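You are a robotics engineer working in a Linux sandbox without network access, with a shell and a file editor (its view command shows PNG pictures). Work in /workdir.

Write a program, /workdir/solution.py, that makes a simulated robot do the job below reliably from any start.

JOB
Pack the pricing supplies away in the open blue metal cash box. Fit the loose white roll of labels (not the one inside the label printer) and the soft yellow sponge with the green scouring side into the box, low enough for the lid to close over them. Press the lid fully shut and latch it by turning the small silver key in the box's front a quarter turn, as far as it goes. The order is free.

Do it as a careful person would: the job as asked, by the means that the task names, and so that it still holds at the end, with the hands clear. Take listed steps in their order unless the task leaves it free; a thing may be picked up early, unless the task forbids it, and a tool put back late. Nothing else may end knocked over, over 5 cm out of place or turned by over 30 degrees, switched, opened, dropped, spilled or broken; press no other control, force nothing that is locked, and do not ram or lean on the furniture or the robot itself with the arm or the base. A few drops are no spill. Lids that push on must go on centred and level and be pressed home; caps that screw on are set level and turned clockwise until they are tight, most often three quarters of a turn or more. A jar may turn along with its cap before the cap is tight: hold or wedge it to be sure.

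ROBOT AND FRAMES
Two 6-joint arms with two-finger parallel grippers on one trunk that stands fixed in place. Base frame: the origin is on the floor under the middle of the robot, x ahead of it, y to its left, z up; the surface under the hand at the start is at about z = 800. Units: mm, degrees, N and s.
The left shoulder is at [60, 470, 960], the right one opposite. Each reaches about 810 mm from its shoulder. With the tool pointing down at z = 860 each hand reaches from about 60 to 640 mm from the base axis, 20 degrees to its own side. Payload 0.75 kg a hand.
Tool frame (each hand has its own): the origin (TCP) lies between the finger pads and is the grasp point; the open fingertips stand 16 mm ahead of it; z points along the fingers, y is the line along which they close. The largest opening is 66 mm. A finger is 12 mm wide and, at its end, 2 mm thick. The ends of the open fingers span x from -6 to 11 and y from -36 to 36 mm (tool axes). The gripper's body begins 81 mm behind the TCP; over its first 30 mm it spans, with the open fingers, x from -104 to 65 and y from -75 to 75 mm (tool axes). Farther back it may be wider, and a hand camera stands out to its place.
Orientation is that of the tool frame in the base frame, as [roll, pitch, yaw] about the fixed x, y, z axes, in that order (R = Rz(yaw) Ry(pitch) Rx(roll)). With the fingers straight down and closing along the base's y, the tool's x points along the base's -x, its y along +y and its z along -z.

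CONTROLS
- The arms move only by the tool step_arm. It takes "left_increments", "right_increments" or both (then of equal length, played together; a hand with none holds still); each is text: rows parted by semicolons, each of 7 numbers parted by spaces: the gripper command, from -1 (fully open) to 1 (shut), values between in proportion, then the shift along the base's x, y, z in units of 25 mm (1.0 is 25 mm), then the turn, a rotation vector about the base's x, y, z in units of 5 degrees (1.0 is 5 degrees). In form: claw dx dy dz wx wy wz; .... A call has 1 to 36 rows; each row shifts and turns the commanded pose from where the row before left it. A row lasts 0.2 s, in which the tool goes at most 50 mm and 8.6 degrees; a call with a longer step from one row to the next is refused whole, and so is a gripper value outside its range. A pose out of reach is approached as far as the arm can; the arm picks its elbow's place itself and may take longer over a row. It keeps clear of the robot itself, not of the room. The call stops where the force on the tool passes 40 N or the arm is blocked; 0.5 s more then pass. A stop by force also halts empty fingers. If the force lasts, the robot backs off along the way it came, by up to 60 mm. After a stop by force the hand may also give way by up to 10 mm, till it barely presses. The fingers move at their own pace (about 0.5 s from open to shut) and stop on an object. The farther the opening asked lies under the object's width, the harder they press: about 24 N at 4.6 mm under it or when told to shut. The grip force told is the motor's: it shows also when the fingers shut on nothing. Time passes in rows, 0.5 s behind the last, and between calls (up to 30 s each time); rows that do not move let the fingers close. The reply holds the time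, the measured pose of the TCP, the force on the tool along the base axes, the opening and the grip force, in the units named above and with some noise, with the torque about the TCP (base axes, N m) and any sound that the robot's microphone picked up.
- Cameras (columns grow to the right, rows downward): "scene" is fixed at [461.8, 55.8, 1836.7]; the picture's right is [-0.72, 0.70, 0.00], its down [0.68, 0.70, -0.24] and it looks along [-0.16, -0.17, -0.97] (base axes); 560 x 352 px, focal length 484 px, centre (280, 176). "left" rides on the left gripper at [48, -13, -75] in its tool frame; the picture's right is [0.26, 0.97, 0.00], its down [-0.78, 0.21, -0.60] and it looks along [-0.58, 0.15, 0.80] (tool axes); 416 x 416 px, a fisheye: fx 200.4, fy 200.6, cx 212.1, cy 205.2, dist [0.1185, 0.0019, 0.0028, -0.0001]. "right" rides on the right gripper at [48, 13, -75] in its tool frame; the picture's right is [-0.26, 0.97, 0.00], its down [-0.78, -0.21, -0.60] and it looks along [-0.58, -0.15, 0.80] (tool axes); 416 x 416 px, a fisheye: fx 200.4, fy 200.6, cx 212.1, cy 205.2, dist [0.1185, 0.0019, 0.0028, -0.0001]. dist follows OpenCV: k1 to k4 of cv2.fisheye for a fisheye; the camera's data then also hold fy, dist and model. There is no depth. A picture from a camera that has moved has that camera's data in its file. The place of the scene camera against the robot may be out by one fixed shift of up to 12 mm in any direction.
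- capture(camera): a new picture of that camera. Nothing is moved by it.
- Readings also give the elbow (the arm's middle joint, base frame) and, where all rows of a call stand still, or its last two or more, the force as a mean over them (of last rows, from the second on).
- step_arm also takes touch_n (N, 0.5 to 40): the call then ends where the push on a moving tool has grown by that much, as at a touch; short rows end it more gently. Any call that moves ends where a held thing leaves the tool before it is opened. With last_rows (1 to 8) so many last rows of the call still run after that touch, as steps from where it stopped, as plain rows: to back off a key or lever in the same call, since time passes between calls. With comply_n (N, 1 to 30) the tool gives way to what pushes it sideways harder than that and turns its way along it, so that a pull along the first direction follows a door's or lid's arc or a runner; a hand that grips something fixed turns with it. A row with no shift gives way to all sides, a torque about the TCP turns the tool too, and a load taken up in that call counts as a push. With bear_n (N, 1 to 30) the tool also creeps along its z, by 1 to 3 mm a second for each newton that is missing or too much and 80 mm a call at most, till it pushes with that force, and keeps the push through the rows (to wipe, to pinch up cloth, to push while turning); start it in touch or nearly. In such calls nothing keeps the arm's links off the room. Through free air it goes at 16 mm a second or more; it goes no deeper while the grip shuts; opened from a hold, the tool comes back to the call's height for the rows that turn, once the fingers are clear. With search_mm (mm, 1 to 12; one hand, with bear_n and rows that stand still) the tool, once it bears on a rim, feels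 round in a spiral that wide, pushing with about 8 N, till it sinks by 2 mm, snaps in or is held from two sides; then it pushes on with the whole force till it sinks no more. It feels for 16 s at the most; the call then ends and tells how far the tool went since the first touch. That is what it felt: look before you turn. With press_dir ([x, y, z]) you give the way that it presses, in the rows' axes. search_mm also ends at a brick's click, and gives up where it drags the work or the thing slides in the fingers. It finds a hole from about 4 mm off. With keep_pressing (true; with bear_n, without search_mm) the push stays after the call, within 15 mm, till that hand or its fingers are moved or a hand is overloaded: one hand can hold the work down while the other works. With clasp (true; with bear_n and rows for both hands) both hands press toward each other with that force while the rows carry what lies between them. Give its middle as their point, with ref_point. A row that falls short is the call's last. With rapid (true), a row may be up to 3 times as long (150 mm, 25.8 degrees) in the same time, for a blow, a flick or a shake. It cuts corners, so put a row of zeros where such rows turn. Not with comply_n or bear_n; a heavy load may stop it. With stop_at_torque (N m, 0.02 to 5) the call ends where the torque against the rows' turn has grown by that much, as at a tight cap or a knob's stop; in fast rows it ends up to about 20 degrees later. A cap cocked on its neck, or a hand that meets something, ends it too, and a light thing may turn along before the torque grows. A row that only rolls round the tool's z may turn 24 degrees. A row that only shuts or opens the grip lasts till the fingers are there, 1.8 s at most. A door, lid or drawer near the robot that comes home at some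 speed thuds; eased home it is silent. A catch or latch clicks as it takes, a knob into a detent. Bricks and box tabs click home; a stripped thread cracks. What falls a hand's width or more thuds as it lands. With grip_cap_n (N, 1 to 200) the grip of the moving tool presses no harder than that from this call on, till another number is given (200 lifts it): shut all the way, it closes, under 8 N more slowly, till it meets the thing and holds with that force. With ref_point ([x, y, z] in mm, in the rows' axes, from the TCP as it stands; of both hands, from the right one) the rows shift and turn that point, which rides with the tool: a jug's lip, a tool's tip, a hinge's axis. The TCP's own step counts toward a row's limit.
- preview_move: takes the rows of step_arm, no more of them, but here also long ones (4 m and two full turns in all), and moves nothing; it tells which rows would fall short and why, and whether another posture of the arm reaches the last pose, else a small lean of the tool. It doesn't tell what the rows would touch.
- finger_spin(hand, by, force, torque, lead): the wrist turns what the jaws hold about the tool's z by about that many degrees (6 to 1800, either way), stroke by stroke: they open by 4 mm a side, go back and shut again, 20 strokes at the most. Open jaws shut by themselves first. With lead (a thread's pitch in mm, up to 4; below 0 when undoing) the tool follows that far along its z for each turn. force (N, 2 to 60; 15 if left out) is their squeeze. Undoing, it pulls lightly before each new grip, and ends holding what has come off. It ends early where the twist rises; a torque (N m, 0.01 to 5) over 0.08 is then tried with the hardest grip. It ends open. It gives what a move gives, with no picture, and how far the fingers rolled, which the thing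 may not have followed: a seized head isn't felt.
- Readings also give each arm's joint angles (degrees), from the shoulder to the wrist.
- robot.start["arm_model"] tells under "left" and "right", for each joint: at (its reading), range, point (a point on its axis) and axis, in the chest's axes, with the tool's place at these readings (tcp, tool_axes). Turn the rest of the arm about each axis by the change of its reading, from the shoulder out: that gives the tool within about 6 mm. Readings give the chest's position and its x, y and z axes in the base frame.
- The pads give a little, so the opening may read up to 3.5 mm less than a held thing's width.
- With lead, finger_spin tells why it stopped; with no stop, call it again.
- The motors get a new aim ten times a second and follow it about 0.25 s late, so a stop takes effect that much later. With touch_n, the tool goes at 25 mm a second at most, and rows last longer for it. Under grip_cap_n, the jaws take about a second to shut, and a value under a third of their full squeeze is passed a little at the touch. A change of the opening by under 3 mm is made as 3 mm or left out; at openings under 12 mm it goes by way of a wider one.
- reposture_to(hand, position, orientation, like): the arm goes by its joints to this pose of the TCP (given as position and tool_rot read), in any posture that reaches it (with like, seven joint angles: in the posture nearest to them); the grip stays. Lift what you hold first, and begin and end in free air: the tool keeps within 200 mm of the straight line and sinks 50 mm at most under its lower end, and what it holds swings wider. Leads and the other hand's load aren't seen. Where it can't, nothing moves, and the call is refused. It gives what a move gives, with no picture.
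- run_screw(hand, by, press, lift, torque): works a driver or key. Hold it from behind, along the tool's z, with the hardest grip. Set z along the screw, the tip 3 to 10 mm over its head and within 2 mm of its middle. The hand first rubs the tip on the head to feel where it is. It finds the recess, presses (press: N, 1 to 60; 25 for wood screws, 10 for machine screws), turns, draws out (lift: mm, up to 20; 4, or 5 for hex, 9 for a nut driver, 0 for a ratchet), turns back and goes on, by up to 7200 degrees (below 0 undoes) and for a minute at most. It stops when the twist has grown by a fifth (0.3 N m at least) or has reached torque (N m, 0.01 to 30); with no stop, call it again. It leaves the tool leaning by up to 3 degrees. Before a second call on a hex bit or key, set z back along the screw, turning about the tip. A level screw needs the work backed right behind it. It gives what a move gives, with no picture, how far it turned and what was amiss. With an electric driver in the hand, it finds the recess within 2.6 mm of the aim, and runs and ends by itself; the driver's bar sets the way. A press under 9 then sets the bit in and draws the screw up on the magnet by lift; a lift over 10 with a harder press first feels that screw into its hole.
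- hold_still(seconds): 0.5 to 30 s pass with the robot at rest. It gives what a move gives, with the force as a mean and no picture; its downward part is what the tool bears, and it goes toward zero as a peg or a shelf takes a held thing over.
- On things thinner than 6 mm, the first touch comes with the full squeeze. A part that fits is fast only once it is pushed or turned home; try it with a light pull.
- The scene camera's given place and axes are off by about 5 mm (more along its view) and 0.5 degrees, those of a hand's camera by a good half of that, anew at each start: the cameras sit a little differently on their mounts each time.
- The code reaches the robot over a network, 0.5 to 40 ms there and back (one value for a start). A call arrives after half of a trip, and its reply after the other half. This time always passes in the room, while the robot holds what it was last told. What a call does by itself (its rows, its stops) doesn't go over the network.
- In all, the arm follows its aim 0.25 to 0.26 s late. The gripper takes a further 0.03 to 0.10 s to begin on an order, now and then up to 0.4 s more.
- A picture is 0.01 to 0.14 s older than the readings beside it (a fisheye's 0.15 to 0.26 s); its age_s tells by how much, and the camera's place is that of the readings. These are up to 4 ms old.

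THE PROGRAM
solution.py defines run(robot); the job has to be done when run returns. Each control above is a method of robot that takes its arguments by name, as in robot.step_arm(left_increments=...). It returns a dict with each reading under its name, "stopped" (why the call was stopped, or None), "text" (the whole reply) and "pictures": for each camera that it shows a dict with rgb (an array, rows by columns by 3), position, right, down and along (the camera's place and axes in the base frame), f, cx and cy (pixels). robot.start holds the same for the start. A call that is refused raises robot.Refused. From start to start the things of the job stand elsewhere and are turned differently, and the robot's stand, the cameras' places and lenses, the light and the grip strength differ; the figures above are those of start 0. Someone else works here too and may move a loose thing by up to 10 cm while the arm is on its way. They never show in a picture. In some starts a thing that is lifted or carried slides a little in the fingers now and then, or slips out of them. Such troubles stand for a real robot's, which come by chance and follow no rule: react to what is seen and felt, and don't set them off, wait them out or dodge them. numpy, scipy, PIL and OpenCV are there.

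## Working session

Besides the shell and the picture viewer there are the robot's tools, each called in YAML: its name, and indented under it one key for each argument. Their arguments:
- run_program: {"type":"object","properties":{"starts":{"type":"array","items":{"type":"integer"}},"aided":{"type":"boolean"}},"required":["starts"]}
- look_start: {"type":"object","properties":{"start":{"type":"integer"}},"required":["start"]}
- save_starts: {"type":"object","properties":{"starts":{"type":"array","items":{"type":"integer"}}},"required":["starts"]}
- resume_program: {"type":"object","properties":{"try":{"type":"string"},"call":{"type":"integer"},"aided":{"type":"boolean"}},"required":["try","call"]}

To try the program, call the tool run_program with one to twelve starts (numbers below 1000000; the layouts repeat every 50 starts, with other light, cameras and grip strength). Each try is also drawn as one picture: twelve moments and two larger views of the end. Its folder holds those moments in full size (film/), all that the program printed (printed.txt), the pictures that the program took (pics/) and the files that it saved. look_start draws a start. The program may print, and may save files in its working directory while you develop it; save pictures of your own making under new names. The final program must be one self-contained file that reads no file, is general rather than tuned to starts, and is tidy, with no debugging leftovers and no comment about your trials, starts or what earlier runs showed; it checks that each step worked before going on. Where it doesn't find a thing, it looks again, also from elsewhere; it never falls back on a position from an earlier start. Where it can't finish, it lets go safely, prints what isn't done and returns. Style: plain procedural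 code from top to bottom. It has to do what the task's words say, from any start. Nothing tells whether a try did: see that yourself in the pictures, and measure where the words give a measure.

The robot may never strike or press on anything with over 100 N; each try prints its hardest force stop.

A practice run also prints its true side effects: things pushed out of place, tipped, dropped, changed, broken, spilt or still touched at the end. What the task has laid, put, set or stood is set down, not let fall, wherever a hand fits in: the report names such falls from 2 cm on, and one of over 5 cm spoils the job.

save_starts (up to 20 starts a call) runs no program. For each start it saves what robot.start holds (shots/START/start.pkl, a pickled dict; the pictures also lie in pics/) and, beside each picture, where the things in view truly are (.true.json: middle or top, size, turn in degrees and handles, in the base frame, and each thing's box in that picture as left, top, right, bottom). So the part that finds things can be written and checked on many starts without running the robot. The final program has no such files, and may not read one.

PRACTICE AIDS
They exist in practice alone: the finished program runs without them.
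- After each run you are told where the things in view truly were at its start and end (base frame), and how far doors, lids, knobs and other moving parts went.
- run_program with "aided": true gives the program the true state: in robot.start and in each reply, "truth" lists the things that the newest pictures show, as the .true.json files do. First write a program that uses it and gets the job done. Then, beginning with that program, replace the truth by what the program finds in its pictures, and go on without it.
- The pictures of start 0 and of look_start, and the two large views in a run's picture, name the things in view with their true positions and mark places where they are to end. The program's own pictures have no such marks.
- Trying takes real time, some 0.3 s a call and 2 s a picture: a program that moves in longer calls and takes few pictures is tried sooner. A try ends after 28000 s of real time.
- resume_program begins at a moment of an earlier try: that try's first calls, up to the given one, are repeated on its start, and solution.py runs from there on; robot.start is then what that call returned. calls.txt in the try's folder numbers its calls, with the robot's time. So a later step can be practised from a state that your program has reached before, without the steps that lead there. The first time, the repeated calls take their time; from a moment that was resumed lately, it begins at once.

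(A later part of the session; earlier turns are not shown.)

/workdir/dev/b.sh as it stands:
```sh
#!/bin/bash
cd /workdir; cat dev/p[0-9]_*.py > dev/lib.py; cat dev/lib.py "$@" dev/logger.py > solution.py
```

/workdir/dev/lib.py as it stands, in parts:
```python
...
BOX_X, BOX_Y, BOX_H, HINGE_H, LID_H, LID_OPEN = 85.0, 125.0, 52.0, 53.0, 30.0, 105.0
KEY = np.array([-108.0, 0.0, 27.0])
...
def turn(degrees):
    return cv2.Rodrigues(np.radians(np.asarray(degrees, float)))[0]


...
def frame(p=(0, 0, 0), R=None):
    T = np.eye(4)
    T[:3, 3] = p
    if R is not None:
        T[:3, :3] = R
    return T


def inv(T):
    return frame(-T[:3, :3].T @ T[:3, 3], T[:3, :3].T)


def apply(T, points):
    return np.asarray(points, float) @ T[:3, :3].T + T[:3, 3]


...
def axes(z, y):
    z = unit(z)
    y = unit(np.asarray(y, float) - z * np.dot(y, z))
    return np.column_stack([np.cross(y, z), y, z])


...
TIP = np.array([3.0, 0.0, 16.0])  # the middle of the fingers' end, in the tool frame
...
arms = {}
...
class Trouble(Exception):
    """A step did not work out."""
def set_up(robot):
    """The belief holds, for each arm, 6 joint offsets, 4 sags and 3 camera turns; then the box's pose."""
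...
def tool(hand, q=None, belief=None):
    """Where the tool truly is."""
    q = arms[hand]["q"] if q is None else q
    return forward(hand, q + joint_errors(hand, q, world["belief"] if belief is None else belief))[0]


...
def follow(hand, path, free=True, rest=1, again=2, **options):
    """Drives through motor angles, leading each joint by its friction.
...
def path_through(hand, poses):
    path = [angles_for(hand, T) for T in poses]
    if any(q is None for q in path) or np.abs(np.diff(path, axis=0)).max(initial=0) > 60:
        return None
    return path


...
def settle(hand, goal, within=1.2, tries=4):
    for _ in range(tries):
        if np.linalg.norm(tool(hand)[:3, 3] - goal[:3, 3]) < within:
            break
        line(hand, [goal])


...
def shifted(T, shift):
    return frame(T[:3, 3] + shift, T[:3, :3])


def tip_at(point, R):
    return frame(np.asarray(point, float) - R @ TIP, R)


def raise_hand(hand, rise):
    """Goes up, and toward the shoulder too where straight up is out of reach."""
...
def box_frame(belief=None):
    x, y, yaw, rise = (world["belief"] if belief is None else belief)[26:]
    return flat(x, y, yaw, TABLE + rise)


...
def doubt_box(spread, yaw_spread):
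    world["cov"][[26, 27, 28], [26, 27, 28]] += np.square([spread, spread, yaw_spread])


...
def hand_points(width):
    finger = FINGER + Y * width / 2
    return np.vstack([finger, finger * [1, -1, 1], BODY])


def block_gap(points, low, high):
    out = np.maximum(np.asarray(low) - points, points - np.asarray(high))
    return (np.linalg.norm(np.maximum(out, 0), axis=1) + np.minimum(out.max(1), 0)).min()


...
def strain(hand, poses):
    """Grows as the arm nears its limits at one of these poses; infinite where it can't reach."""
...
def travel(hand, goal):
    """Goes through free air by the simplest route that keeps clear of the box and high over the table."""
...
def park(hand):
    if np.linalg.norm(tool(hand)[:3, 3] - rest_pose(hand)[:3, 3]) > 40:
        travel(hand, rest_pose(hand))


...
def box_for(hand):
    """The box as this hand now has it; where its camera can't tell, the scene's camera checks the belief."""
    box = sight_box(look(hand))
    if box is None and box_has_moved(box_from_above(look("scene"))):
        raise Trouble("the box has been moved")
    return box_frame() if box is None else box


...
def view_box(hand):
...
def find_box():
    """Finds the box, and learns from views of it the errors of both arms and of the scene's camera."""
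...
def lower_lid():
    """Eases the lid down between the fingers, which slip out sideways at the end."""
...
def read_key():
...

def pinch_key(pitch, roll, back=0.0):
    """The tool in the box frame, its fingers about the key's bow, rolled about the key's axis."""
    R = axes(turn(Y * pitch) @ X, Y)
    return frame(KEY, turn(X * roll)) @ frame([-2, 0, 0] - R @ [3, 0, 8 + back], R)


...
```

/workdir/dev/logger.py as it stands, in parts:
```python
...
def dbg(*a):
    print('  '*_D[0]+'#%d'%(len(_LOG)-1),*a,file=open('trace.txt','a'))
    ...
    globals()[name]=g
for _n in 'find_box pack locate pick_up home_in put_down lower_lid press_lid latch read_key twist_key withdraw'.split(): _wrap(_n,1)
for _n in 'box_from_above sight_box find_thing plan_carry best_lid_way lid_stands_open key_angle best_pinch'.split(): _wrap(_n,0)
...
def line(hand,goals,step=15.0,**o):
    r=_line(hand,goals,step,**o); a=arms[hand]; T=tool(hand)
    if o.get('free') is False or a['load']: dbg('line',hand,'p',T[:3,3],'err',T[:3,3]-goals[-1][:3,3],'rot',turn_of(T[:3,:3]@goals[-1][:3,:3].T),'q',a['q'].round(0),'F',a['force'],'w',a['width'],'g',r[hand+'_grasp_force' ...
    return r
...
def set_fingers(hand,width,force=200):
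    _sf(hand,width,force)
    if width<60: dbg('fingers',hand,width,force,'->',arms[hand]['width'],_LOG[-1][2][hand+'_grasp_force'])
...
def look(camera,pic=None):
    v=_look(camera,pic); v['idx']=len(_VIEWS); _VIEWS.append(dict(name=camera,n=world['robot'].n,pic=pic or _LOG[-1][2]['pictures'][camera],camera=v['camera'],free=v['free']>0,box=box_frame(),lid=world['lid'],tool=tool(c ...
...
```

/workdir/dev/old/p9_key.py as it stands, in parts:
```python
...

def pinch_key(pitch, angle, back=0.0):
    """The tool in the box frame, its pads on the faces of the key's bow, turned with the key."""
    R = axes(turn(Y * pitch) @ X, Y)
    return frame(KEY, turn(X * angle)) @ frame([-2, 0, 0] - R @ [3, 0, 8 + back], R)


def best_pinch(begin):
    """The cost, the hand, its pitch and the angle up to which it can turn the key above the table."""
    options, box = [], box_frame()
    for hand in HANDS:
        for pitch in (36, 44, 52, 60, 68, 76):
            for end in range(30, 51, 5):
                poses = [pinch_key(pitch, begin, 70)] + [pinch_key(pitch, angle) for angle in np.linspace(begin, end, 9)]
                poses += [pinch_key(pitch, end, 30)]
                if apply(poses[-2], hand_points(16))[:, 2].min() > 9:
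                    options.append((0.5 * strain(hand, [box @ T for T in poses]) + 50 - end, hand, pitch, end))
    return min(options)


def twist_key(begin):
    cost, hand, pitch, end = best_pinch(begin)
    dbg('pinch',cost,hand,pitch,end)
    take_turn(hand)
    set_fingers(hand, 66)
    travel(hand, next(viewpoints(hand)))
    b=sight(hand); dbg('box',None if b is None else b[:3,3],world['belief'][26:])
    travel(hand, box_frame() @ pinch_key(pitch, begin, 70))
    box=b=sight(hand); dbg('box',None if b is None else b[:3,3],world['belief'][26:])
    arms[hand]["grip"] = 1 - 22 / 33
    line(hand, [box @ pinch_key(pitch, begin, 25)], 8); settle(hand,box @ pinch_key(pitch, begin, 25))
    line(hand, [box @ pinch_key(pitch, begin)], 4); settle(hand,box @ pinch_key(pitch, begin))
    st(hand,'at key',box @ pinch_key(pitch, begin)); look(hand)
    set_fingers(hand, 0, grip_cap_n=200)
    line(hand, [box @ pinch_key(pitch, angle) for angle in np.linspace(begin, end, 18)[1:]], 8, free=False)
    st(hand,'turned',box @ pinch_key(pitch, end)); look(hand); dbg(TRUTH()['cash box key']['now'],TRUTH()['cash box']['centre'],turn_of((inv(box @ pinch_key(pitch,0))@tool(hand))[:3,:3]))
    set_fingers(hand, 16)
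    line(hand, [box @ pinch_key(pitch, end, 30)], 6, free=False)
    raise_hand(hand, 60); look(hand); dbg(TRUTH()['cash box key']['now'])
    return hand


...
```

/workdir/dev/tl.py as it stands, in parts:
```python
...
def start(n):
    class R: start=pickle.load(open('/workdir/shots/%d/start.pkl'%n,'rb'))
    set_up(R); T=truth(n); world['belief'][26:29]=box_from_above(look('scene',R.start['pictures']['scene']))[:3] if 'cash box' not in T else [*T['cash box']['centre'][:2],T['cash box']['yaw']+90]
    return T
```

```bash
cd /workdir; for r in 025_start7 025_start22 025_start0; do echo $r; awk '/> twist_key/{n++} n==2' runs/$r/trace.txt | grep "fingers\|line\|pinch" | cut -c1-165 | head -8; done; awk '/> twist_key/{n++} n==10' runs/025_start0/trace.txt | grep "fingers\|line\|pinch" | cut -c1-165 | head -8;  sed -n '/#7[0-9] > pick_up (sponge)/,/Traceback/p' runs/025_start18/trace.txt | cut -c1-175 | grep -v "withdraw\|roll,\|locate\|from_above" | head -60
```

```text
025_start7
    #125 < best_pinch (41) = (left, 68, -74, 38, 100.0) | R(531,-15,835) S(537,101,820) B(519,51,828) L-0.0 K41.8
    #136 fingers left 0 200 -> 20.5 33.7
    #137 line left p [414.3  52.5 834.3] err [-1.9  0.4 -1. ] rot [ 0.3 -0.4 -0.8] q [ 53.  32.  93. -16.  29.  64.] F [-9.7 12.6  0.1] w 17.4 g 28.1
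    #138 line left p [414.4  51.1 834.3] err [-1.9  1.1 -1.5] rot [ 0.2 -0.  -0.7] q [ 56.  38.  81. -24.  50.  66.] F [-10.9  17.1   0.1] w 2.5 g 33.2
    #139 line left p [414.5  49.4 834.6] err [-1.7  1.6 -0.9] rot [-0.4  0.2 -0.3] q [ 59.  46.  66. -28.  69.  64.] F [-9.9 22.1  0.2] w 2.5 g 33.3
    #140 line left p [414.6  47.9 834.6] err [-1.6  2.2 -0.3] rot [-0.4  0.2 -0.2] q [ 61.  57.  47. -33.  89.  58.] F [-13.4  29.    0.1] w 2.5 g 33.0
    #141 fingers left 38 200 -> 38.4 0.1
    #142 line left p [403.2  36.  858.7] err [-1.8  2.5 -1.2] rot [-0.   0.1 -0.2] q [ 63.  57.  42. -33.  94.  57.] F [-13.9  27.8  -1.1] w 38.4 g 0.1
025_start22
    #149 < best_pinch (46) = (left, 76, -82, 38, 100.0) | R(581,60,835) S(576,173,820) B(556,126,828) L-0.0 K46.2
    #162 fingers left 0 200 -> 21.8 32.2
    #163 line left p [458.  134.9 835.6] err [ 0.1  1.3 -0.1] rot [ 0.2 -0.2  0.1] q [36. 29. 97. 19. 34. 17.] F [-14.8  11.    1.9] w 21.4 g 31.9
    #164 line left p [457.9 133.1 836.1] err [ 0.2  1.4 -0.2] rot [ 0.6 -0.5  0.1] q [41. 32. 89. -5. 46. 38.] F [-14.7  13.1   1.8] w 21.4 g 32.1
    #165 line left p [457.6 130.7 836.4] err [0.  1.  0.1] rot [ 0.3 -0.7  0.1] q [ 46.  37.  80. -17.  59.  47.] F [-15.4  15.1   2.5] w 21.4 g 32.0
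    #166 line left p [457.7 128.8 835.8] err [ 0.2  1.1 -0.2] rot [ 0.5 -0.9  0. ] q [ 49.  44.  69. -26.  74.  50.] F [-15.1  17.8  -0.2] w 21.1 g 31.7
    #167 fingers left 38 200 -> 38.0 0.1
    #168 line left p [450.4 121.9 861.2] err [ 0.8  2.6 -2.5] rot [ 0.7 -1.   0.6] q [ 51.  42.  67. -26.  79.  50.] F [-1.6  3.1 -8.7] w 38.0 g 0.1
025_start0
    #118 < best_pinch (47) = (right, 52, -82, 38, 100.0) | R(469,-122,835) S(482,-33,820) B(471,-48,828) L-0.0 K47.3
    #126 fingers right 0 200 -> 21.4 23.7
    #127 line right p [368.6 -47.6 835.5] err [ 0.2  0.6 -1. ] rot [-0.5 -0.   0.1] q [ 68.  46.  74. -44.  75.  81.] F [ 9.5 23.1 -2.6] w 21.8 g 24.3
    #128 line right p [368.7 -49.  836.2] err [ 0.3  1.  -0.8] rot [-1.1 -0.1  0. ] q [ 67.  39.  84. -45.  61.  91.] F [ 7.3 18.7 -2.5] w 21.4 g 23.9
    #129 line right p [369.  -50.5 835.8] err [ 0.6  1.4 -1.2] rot [-0.6 -0.6  0.1] q [ 65.  33.  95. -51.  46. 104.] F [ 4.2 16.2 -2.4] w 21.1 g 24.0
    #130 line right p [371.6 -51.  841.7] err [3.2 2.7 5. ] rot [-0.  -1.2 -0.3] q [ 63.  29. 104. -65.  33. 125.] F [ 2.6 11.5 -4.9] w 2.3 g 24.2
    #131 fingers right 38 200 -> 38.3 0.0
    #132 line right p [355.7 -57.3 865.7] err [5.7 3.7 6.5] rot [ 0.3 -1.3 -0.5] q [ 65.  24. 107. -62.  34. 124.] F [ 7.6 13.5 -8.2] w 38.3 g 0.0
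    #273 < best_pinch (44) = (right, 40, -82, 38, 100.0) | R(474,-119,835) S(489,-29,820) B(478,-45,828) L-0.0 K45.0
    #287 fingers right 0 200 -> 21.4 24.1
    #288 line right p [375.2 -42.  834.1] err [ 0.1  0.2 -1.8] rot [-0.3 -0.2  0.4] q [ 71.  48.  76. -57.  75.  89.] F [ 6.8 20.8 -7.4] w 21.4 g 23.7
    #289 line right p [374.9 -43.9 834.7] err [-0.1  0.  -1.7] rot [-0.7 -0.5  0.5] q [ 70.  42.  86. -60.  63. 104.] F [ 3.5  8.6 -8.5] w 21.4 g 23.8
    #290 line right p [374.8 -45.  834.8] err [-0.1  0.6 -1.6] rot [-0.6 -0.4  0.4] q [ 69.  37.  95. -67.  52. 121.] F [ 5.  15.8 -8.8] w 21.4 g 23.5
    #291 line right p [374.8 -46.2 834. ] err [-0.1  1.3 -2.1] rot [-0.5 -0.6 -0.2] q [ 67.  34. 103. -81.  44. 145.] F [ 2.8 14.3 -9.7] w 20.5 g 24.5
    #292 fingers right 38 200 -> 38.3 0.1
    #293 line right p [353.2 -51.5 855.7] err [1.5 1.2 1.3] rot [ 0.3 -0.9 -0.2] q [ 70.  30. 106. -79.  46. 145.] F [ 7.2 13.  -9.8] w 38.3 g 0.1
  #72 > pick_up (sponge) t=129
    #72 < plan_carry (sponge) = (right, [-34.9 19.9 23.8 y135], spots_in_box) | R(519,-110,835) S(269,-61,816) B(521,-50,828) L105.0 K-0.0
    #72 > home_in (right, sponge, [-34.9 19.9 23.8 y135]) t=129
      #75 < find_thing (sponge, right:27) = [276.5 -60.8 802.7 y101] h31 | R(519,-110,835) S(269,-61,816) B(521,-50,828) L105.0 K-0.0
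      #78 < find_thing (sponge, right:28) = [276.1 -61.2 802.7 y101] h31 | R(519,-110,835) S(269,-61,816) B(521,-50,828) L105.0 K-0.0
      #80 < find_thing (sponge, right:29) = [275.6 -61.3 802.7 y101] h31 | R(519,-110,835) S(269,-61,816) B(521,-50,828) L105.0 K-0.0
    #81 < home_in  = [275.6 -61.3 802.7 y101] | R(519,-110,835) S(269,-61,816) B(521,-50,828) L105.0 K-0.0
    #82 line right p [ 264.2 -100.2  828. ] err [ 1.2 -0.8  1.5] rot [-0.4 -0.3 -0. ] q [ 64.  16. 122. -13.  20.  13.] F [0.7 2.6 6.4] w 66.0 g 0.1
    #83 fingers right 0 6 -> 30.7 3.5
    #84 line right p [266.6 -99.4 914.6] err [ 3.6 -0.   4. ] rot [-0.2 -0.5 -0.4] q [ 64.   5. 116.  -9.  35.   9.] F [ 0.1  0.7 -8.1] w 29.9 g 3.7
    #85 line right p [ 263.  -100.9  908.7] err [-0.  -1.5 -1.8] rot [-0.3  0.1 -0.1] q [ 64.   6. 117.  -9.  35.   8.] F [1.8 1.5 6.5] w 27.8 g 3.3
  #85 < pick_up  = None | R(519,-110,835) S(262,-74,870) B(521,-50,828) L105.0 K-0.0
  #85 > put_down (right) t=151
    #86 CALL right STOP stopped in row 22 (right hand): the held thing left the tool; the commanded pose is now the measured one ['stopped in row 22 (right hand): the held thi
    #86 TROUBLE the right arm was stopped: stopped in row 22 (right hand): the held thing left the tool; the commanded pose is now the measured one
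  #86 TROUBLE the right arm was stopped: stopped in row 22 (right hand): the held thing left the tool; the commanded pose is now the measured one
  #87 fingers right 0 6 -> 0.0 25.9
  #88 fingers right 12.0 200 -> 12.0 0.1
#91 > pack (sponge) t=164
    #92 < find_thing (sponge, scene:31) = [526.4 20.6 802.7 y139] h31 | R(519,-110,835) S(521,20,820) B(521,-50,828) L105.0 K-0.0
  #92 > pick_up (sponge) t=164
    #92 < plan_carry (sponge) = (left, [-34.9 19.9 23.8 y135], spots_between_hands) | R(519,-110,835) S(521,20,820) B(521,-50,828) L105.0 K-0.0
    #92 > home_in (left, sponge, [-34.9 19.9 23.8 y135]) t=164
      #96 < find_thing (sponge, left:32) = [529.7 16.8 802.7 y138] h31 | R(519,-110,835) S(521,20,820) B(521,-50,828) L105.0 K-0.0
      #99 < find_thing (sponge, left:33) = None | R(519,-110,835) S(521,20,820) B(521,-50,828) L105.0 K-0.0
      #99 TROUBLE the sponge is not where it was
    #99 TROUBLE the sponge is not where it was
  #99 TROUBLE the sponge is not where it was
#103 > pack (sponge) t=182
    #104 < find_thing (sponge, scene:35) = [526.4 20.5 802.7 y139] h31 | R(519,-110,835) S(521,20,820) B(521,-50,828) L105.0 K-0.0
  #104 > pick_up (sponge) t=182
    #104 < plan_carry (sponge) = (left, [-34.9 19.9 23.8 y135], spots_between_hands) | R(519,-110,835) S(521,20,820) B(521,-50,828) L105.0 K-0.0
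    #104 > home_in (left, sponge, [-34.9 19.9 23.8 y135]) t=182
      #108 < find_thing (sponge, left:36) = [530.0 16.4 802.7 y138] h31 | R(519,-110,835) S(521,20,820) B(521,-50,828) L105.0 K-0.0
      #111 < find_thing (sponge, left:37) = [529.8 17.4 802.7 y138] h31 | R(519,-110,835) S(521,20,820) B(521,-50,828) L105.0 K-0.0
      #114 < find_thing (sponge, left:38) = [532.4 11.1 802.7 y138] h31 | R(519,-110,835) S(521,20,820) B(521,-50,828) L105.0 K-0.0
    #118 < home_in  = [532.4 11.1 802.7 y-42] | R(519,-110,835) S(521,20,820) B(521,-50,828) L105.0 K-0.0
    #119 line left p [520.5  46.3 837.5] err [ 0.5 -3.  10.9] rot [-0.6 -0.6 -0.4] q [ 38.  54.  50.  19.  63. -58.] F [ 5.5 -4.1 10. ] w 66.0 g 0.0
    #121 fingers left 0 6 -> 53.0 3.3
    #122 line left p [521.5  50.7 900.5] err [  1.4   1.4 -10.1] rot [0.7 0.9 0.5] q [ 37.  52.  41.  17.  75. -52.] F [-8.   6.1 -7.3] w 16.1 g 4.2
    #123 line left p [519.1  50.  905.4] err [-0.9  0.7 -5.1] rot [0.  0.2 0.1] q [ 37.  50.  43.  18.  73. -53.] F [ 23.7 -18.1  -1.1] w 3.4 g 4.4
  #123 < pick_up  = None | R(519,-110,835) S(509,37,852) B(520,-50,828) L105.0 K-0.0
#123 Traceback (most recent call last):
```

```bash
cd /workdir; cat > dev/sp.py <<'EOF'
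import sys,glob,re
for pat in sys.argv[1:]:
  for d in sorted(glob.glob('/workdir/runs/%s*'%pat)):
    L=open(d+'/trace.txt').read().split('\n'); o=''
    for i,l in enumerate(L):
        if 'plan_carry (sponge)' in l: o+='\n  %s %s '%(d[14:],l.split('= (')[1].split(', spots')[0]); on=1
        elif o and re.search(r'fingers \w+ 0 \d\d? ',l): o+=' shut '+l.split('-> ')[1]
        elif o and ('< pick_up' in l or '< sight_box' in l and 'put_down' in ''.join(L[i-3:i]) or '< put_down' in l): o+=' z'+re.search(r'S\(\d+,-?\d+,(\d+)',l).group(1)
        elif o and ' line ' in l and 'shut' in o.split('\n')[-1]: o+=' w'+l.split(' w ')[1].replace(' g ','/')
        if '> lower_lid' in l: break
    print(o,end='')
EOF
python3 dev/sp.py 023 024 025 | cut -c1-200; cd dev; python3 - <<'EOF'
s=open('p9_key.py').read()
s=s[:s.index('def pinch_key')]+'''def pinch_key(pitch, angle, back=0.0):
    """The tool in the box frame, its pads on the faces of the key's bow, turned with the key."""
    R = axes(turn(Y * pitch) @ X, Y)
    return frame(KEY, turn(X * angle)) @ frame([-2, 0, 0] - R @ [3, 0, 8 + back], R)


def best_pinch(begin):
    """The hand, its pitch and the angle up to which it can turn the key before the table is in its way."""
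    options = []
    for hand in HANDS:
        for pitch in range(36, 81, 4):
            for end in range(36, 53, 2):
                poses = [pinch_key(pitch, begin, 70)] + [pinch_key(pitch, angle) for angle in np.linspace(begin, end, 9)]
                points = apply(poses[-1], hand_points(16))
                if points[:, 2].min() > 7 and block_gap(points, [-BOX_X, -BOX_Y, 0], [BOX_X, BOX_Y, HINGE_H + LID_H]) > 8:
                    cost = strain(hand, [box_frame() @ T for T in poses + [pinch_key(pitch, end, 30)]])
                    options.append((cost - end, hand, pitch, end))
    if np.isinf(min(options)[0]):
        raise Trouble("no hand reaches the key")
    return min(options)[1:]


def twist_key(begin):
    """Pinches the key's bow and turns it as far as the table lets the hand."""
    hand, pitch, end = best_pinch(begin)
    view_box(hand)
    travel(hand, box_frame() @ pinch_key(pitch, begin, 70))
    box = box_for(hand)
    arms[hand]["grip"] = 1 - 22 / 33
    for back, step in ((25, 8), (0, 4)):
        line(hand, [box @ pinch_key(pitch, begin, back)], step)
        settle(hand, box @ pinch_key(pitch, begin, back))
    set_fingers(hand, 0)
    angle = begin
    for angles in np.split(np.linspace(begin, end, 17)[1:], 4):
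        poses = [box @ pinch_key(pitch, a) for a in angles]
        if np.isinf(strain(hand, poses)) or line(hand, poses, 8, free=False)["stopped"]:
            break
        angle = angles[-1]
    set_fingers(hand, 22)
    doubt_box(6, 2)
    line(hand, [box @ pinch_key(pitch, angle, 30)], 6, free=False)
    raise_hand(hand, 60)


def flatten_key(begin):
    """Turns the key on to its stop with shut fingers, which stroke the raised half of its bow down and outward."""
    def over_key(tilt, flip, offset):
        return tip_at(KEY + offset, axes(turn(Y * -tilt) @ -Z, X * flip))

    _, hand, tilt, flip = min(
        (strain(hand, [box_frame() @ over_key(tilt, flip, [0, -6, z]) for z in (-25, 70)]) + 0.3 * tilt, hand, tilt, flip)
        for hand in HANDS for tilt in (25, 32, 39) for flip in (1, -1))
    view_box(hand)
    travel(hand, box_frame() @ over_key(tilt, flip, [-25, -3, 70]))
    box = box_for(hand)
    set_fingers(hand, 0)
    wanted = aside = -1.5 if begin < 60 else -5.0
    line(hand, [box @ over_key(tilt, flip, [0, aside, 18])], 6)
    settle(hand, box @ over_key(tilt, flip, [0, aside, 18]))
    home = 0
    for height in range(4, -32, -5):
        follow(hand, path_through(hand, [box @ over_key(tilt, flip, [0, aside, height])]), free=False, rest=2)
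        tip = apply(inv(box) @ tool(hand), TIP) - KEY
        dbg('press',hand,aside,height,tip,arms[hand]['force'])
        home += tip[2] < 3
        if home == 3 or tip[2] < -4:
            break
        wanted = max(wanted - 2.5, -8.0)
        aside = np.clip(aside + wanted - tip[1], wanted - 10, wanted + 6)
    doubt_box(6, 2)
    line(hand, [shifted(tool(hand), 25 * Z), box @ over_key(tilt, flip, [-15, -7, 60])], 6)


def latch():
    for turns in range(5):
        angle = read_key()
        if angle >= (88 if turns < 3 else 86):
            return
        if angle < 30:
            twist_key(max(angle, 0))
        else:
            flatten_key(angle)
    raise Trouble("the key doesn't go to its stop")
'''
open('p9_key.py','w').write(s)
s=open('logger.py').read().replace('twist_key withdraw','twist_key flatten_key withdraw'); open('logger.py','w').write(s)
EOF
cat > e12.py <<'EOF'


def run(robot):
    set_up(robot)
    for hand in HANDS: look(hand, robot.start["pictures"][hand])
    find_box(); lower_lid()
    try: latch()
    except Trouble: pass
    for h in HANDS: park(h)
EOF
./b.sh e12.py 2>/dev/null || ./b.sh dev/e12.py; tail -c 300 ../dev/lib.py; grep -c "def run" ../solution.py
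```

```text
  023_start1 left, [-33.9 -18.9 24.0 y-135]  shut 26.0 3.7 w23.1/2.8 z901 z900 w23.1/4.4 w23.1/4.2 z820
  023_start5 left, [-33.9 18.9 24.0 y135]  shut 22.0 4.1 w18.6/3.7 z892 z888 w18.6/3.7 w18.6/3.5 w18.6/3.9 w18.6/3.4 z820
  024_start0 left, [-34.5 19.5 24.3 y135]  shut 21.4 3.7 w19.5/3.2 z896 z882 w19.5/4.0 w19.5/3.6 w19.5/3.8 z820
  024_start16 left, [-33.9 18.9 24.0 y135]  shut 24.4 4.3 w24.3/3.8 z903 z885 w24.3/4.2 w24.3/3.8 w24.3/3.7 w24.4/3.9 z820
  024_start18 left, [-33.9 18.9 24.0 y135]  shut 28.6 3.9 w22.6/3.9 z903 z893 w22.6/4.1 w22.6/4.3 w22.6/4.8 w22.6/3.5 z816
  024_start18 right, [-34.9 19.9 23.8 y135]  shut 29.9 4.0 w29.9/3.9 z897 z891 w29.9/3.6 w29.9/4.2 w26.8/3.4 z820
  024_start2 left, [-33.9 18.9 24.0 y135]  shut 27.3 3.5 w26.2/3.7 z901 z892 w25.2/3.5 w25.2/3.6 w25.2/3.5 w25.2/3.3 z816
  024_start2 right, [-34.5 -19.5 24.3 y-135]  shut 26.2 3.7 w18.9/3.8 z896 z891 w18.9/3.3 w18.9/3.6 w18.9/4.0 z820
  024_start3 left, [-33.9 18.9 24.0 y135]  shut 24.1 4.2 w24.1/3.9 z901 z889 w24.1/3.6 w24.1/3.5 w24.1/3.4 w24.1/3.3 z820
  024_start4 left, [-33.9 -18.9 24.0 y-135]  shut 23.9 3.9 w19.0/3.7 z890 z890 w19.0/4.4 w19.0/3.7 w19.0/3.5 z816
  024_start4 right, [-33.9 -18.9 24.0 y-135]  shut 24.7 3.6 w21.8/4.0 z898 z906 w21.8/4.3 w21.8/4.2 w21.8/4.3 z820
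  024_start7 left, [-34.5 19.5 24.3 y135]  shut 20.8 3.6 w17.7/4.1 z892 z902 w17.7/4.4 w17.7/4.3 w17.7/3.9 w17.7/4.1 z820
  025_start0 left, [-34.9 19.9 23.8 y135]  shut 20.5 3.6 w18.8/4.5 z903 z888 w18.8/4.4 w18.8/3.9 w18.8/3.7 w18.8/3.9 z820
  025_start11 left, [-34.5 -19.5 24.3 y-135]  shut 19.6 3.6 w16.9/4.4 z897 z892 w16.9/4.3 w16.9/4.5 w16.9/4.4 z820
 (Trouble, robot.Refused) as trouble:
        print("Giving up, since %s. Not done: %s." % (trouble, ", ".join(step[0] for step in steps)))
    for hand in HANDS:
        withdraw(hand)
    if not steps:
        print("The roll and the sponge are in the box, the lid is shut and the key is turned.")
3Traceback (most recent call last):
  File "/workdir/dev/sp.py", line 9, in <module>
    elif o and ' line ' in l and 'shut' in o.split('\n')[-1]: o+=' w'+l.split(' w ')[1].replace(' g ','/')
                                                                      ~~~~~~~~~~~~~~^^^
IndexError: list index out of range
```

```bash
cd /workdir; ls; ls runs | tail -8; wc -l dev/p*.py solution.py; cat dev/e12.py; cat dev/p9_key.py
```

```text
dev
pics
runs
shots
solution.py
start0
024_start4
024_start7
025_start0
025_start11
025_start18
025_start22
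025_start4
025_start7
   255 dev/p1_core.py
   218 dev/p2_arm.py
   118 dev/p3_see.py
    81 dev/p4_things.py
   223 dev/p5_plan.py
   133 dev/p6_find.py
   112 dev/p7_pack.py
    72 dev/p8_lid.py
   134 dev/p9_key.py
    48 dev/p9_run.py
  1475 solution.py
  2869 total


def run(robot):
    set_up(robot)
    for hand in HANDS: look(hand, robot.start["pictures"][hand])
    find_box(); lower_lid()
    try: latch()
    except Trouble: pass
    for h in HANDS: park(h)


# ---------------------------------------------------------------- the key

def key_viewpoints():
    """Hands and poses from which a camera sees the key low and from aside, against the box's front."""
    options = []
    for hand in HANDS:
        for aside, swing, pitch in np.mgrid[35:66:15, 0:31:15, 26:41:7].reshape(3, -1).T:
            side = -arms[hand]["side"]
            d = turn(Z * -swing * side) @ turn(Y * pitch) @ X
            R = axes(d, np.cross(Z, d))
            eye = KEY + [-105, aside * side, 28 + 1.5 * (pitch - 26)]
            T = box_frame() @ frame(eye - R @ arms[hand]["nominal"][:3, 3], R)
            cost = strain(hand, [T]) + 0.2 * (abs(aside - 50) + swing) + 0.5 * (pitch - 26)
            if np.isfinite(cost) and room(T, 66) > 14:
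                options.append((cost + 10 * (np.linalg.norm(tool(hand)[:3, 3] - rest_pose(hand)[:3, 3]) < 40),
                                len(options), hand, T))
    return [option[2:] for option in sorted(options)]


def key_angle(view, box):
    """The turn of the key by the pale bar that the end of its bow makes before the blue; None if there is none."""
    r, b = view["smooth"][..., 0], view["smooth"][..., 2]
    pale = 1 - np.clip(2 * (b - r) / (b + 25), 0, 1)
    grid = KEY + np.mgrid[-10:-9, -26:26.1:0.5, -26:26.1:0.5][:, 0].transpose(1, 2, 0)
    image = sample(pale, project(view, apply(inv(view["camera"]) @ box, grid)))
    u, v = offsets(0.5, 14)
    scores = []
    for angle in range(-10, 105):
        c, s = np.cos(np.radians(angle)), np.sin(np.radians(angle))
        below, on, above = (mean_over(image, (np.abs(v * c - u * s) < 10) * np.clip(1.2 - np.abs(u * c + v * s - d), 0, 0.5))
                            for d in (-3.5, 0, 3.5))
        scores.append((on - np.maximum(below, above))[30:-30, 30:-30].max())
    scores = cv2.GaussianBlur(np.array(scores)[:, None], (0, 0), 2)
    return int(scores.argmax()) - 10 if scores.max() > 0.25 else None


def read_key():
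    for hand, T in key_viewpoints()[:9:3]:
        take_turn(hand)
        travel(hand, T)
        view = look(hand)
        box = sight_box(view)
        angle = key_angle(view, box_frame() if box is None else box)
        if angle is not None:
            return angle
    raise Trouble("the key can't be made out")


def pinch_key(pitch, angle, back=0.0):
    """The tool in the box frame, its pads on the faces of the key's bow, turned with the key."""
    R = axes(turn(Y * pitch) @ X, Y)
    return frame(KEY, turn(X * angle)) @ frame([-2, 0, 0] - R @ [3, 0, 8 + back], R)


def best_pinch(begin):
    """The hand, its pitch and the angle up to which it can turn the key before the table is in its way."""
    options = []
    for hand in HANDS:
        for pitch in range(36, 81, 4):
            for end in range(36, 53, 2):
                poses = [pinch_key(pitch, begin, 70)] + [pinch_key(pitch, angle) for angle in np.linspace(begin, end, 9)]
                points = apply(poses[-1], hand_points(16))
                if points[:, 2].min() > 7 and block_gap(points, [-BOX_X, -BOX_Y, 0], [BOX_X, BOX_Y, HINGE_H + LID_H]) > 8:
                    cost = strain(hand, [box_frame() @ T for T in poses + [pinch_key(pitch, end, 30)]])
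                    options.append((cost - end, hand, pitch, end))
    if np.isinf(min(options)[0]):
        raise Trouble("no hand reaches the key")
    return min(options)[1:]


def twist_key(begin):
    """Pinches the key's bow and turns it as far as the table lets the hand."""
    hand, pitch, end = best_pinch(begin)
    view_box(hand)
    travel(hand, box_frame() @ pinch_key(pitch, begin, 70))
    box = box_for(hand)
    arms[hand]["grip"] = 1 - 22 / 33
    for back, step in ((25, 8), (0, 4)):
        line(hand, [box @ pinch_key(pitch, begin, back)], step)
        settle(hand, box @ pinch_key(pitch, begin, back))
    set_fingers(hand, 0)
    angle = begin
    for angles in np.split(np.linspace(begin, end, 17)[1:], 4):
        poses = [box @ pinch_key(pitch, a) for a in angles]
        if np.isinf(strain(hand, poses)) or line(hand, poses, 8, free=False)["stopped"]:
            break
        angle = angles[-1]
    set_fingers(hand, 22)
    doubt_box(6, 2)
    line(hand, [box @ pinch_key(pitch, angle, 30)], 6, free=False)
    raise_hand(hand, 60)


def flatten_key(begin):
    """Turns the key on to its stop with shut fingers, which stroke the raised half of its bow down and outward."""
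    def over_key(tilt, flip, offset):
        return tip_at(KEY + offset, axes(turn(Y * -tilt) @ -Z, X * flip))

    _, hand, tilt, flip = min(
        (strain(hand, [box_frame() @ over_key(tilt, flip, [0, -6, z]) for z in (-25, 70)]) + 0.3 * tilt, hand, tilt, flip)
        for hand in HANDS for tilt in (25, 32, 39) for flip in (1, -1))
    view_box(hand)
    travel(hand, box_frame() @ over_key(tilt, flip, [-25, -3, 70]))
    box = box_for(hand)
    set_fingers(hand, 0)
    wanted = aside = -1.5 if begin < 60 else -5.0
    line(hand, [box @ over_key(tilt, flip, [0, aside, 18])], 6)
    settle(hand, box @ over_key(tilt, flip, [0, aside, 18]))
    home = 0
    for height in range(4, -32, -5):
        follow(hand, path_through(hand, [box @ over_key(tilt, flip, [0, aside, height])]), free=False, rest=2)
        tip = apply(inv(box) @ tool(hand), TIP) - KEY
        dbg('press',hand,aside,height,tip,arms[hand]['force'])
        home += tip[2] < 3
        if home == 3 or tip[2] < -4:
            break
        wanted = max(wanted - 2.5, -8.0)
        aside = np.clip(aside + wanted - tip[1], wanted - 10, wanted + 6)
    doubt_box(6, 2)
    line(hand, [shifted(tool(hand), 25 * Z), box @ over_key(tilt, flip, [-15, -7, 60])], 6)


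def latch():
    for turns in range(5):
        angle = read_key()
        if angle >= (88 if turns < 3 else 86):
            return
        if angle < 30:
            twist_key(max(angle, 0))
        else:
            flatten_key(angle)
    raise Trouble("the key doesn't go to its stop")
```

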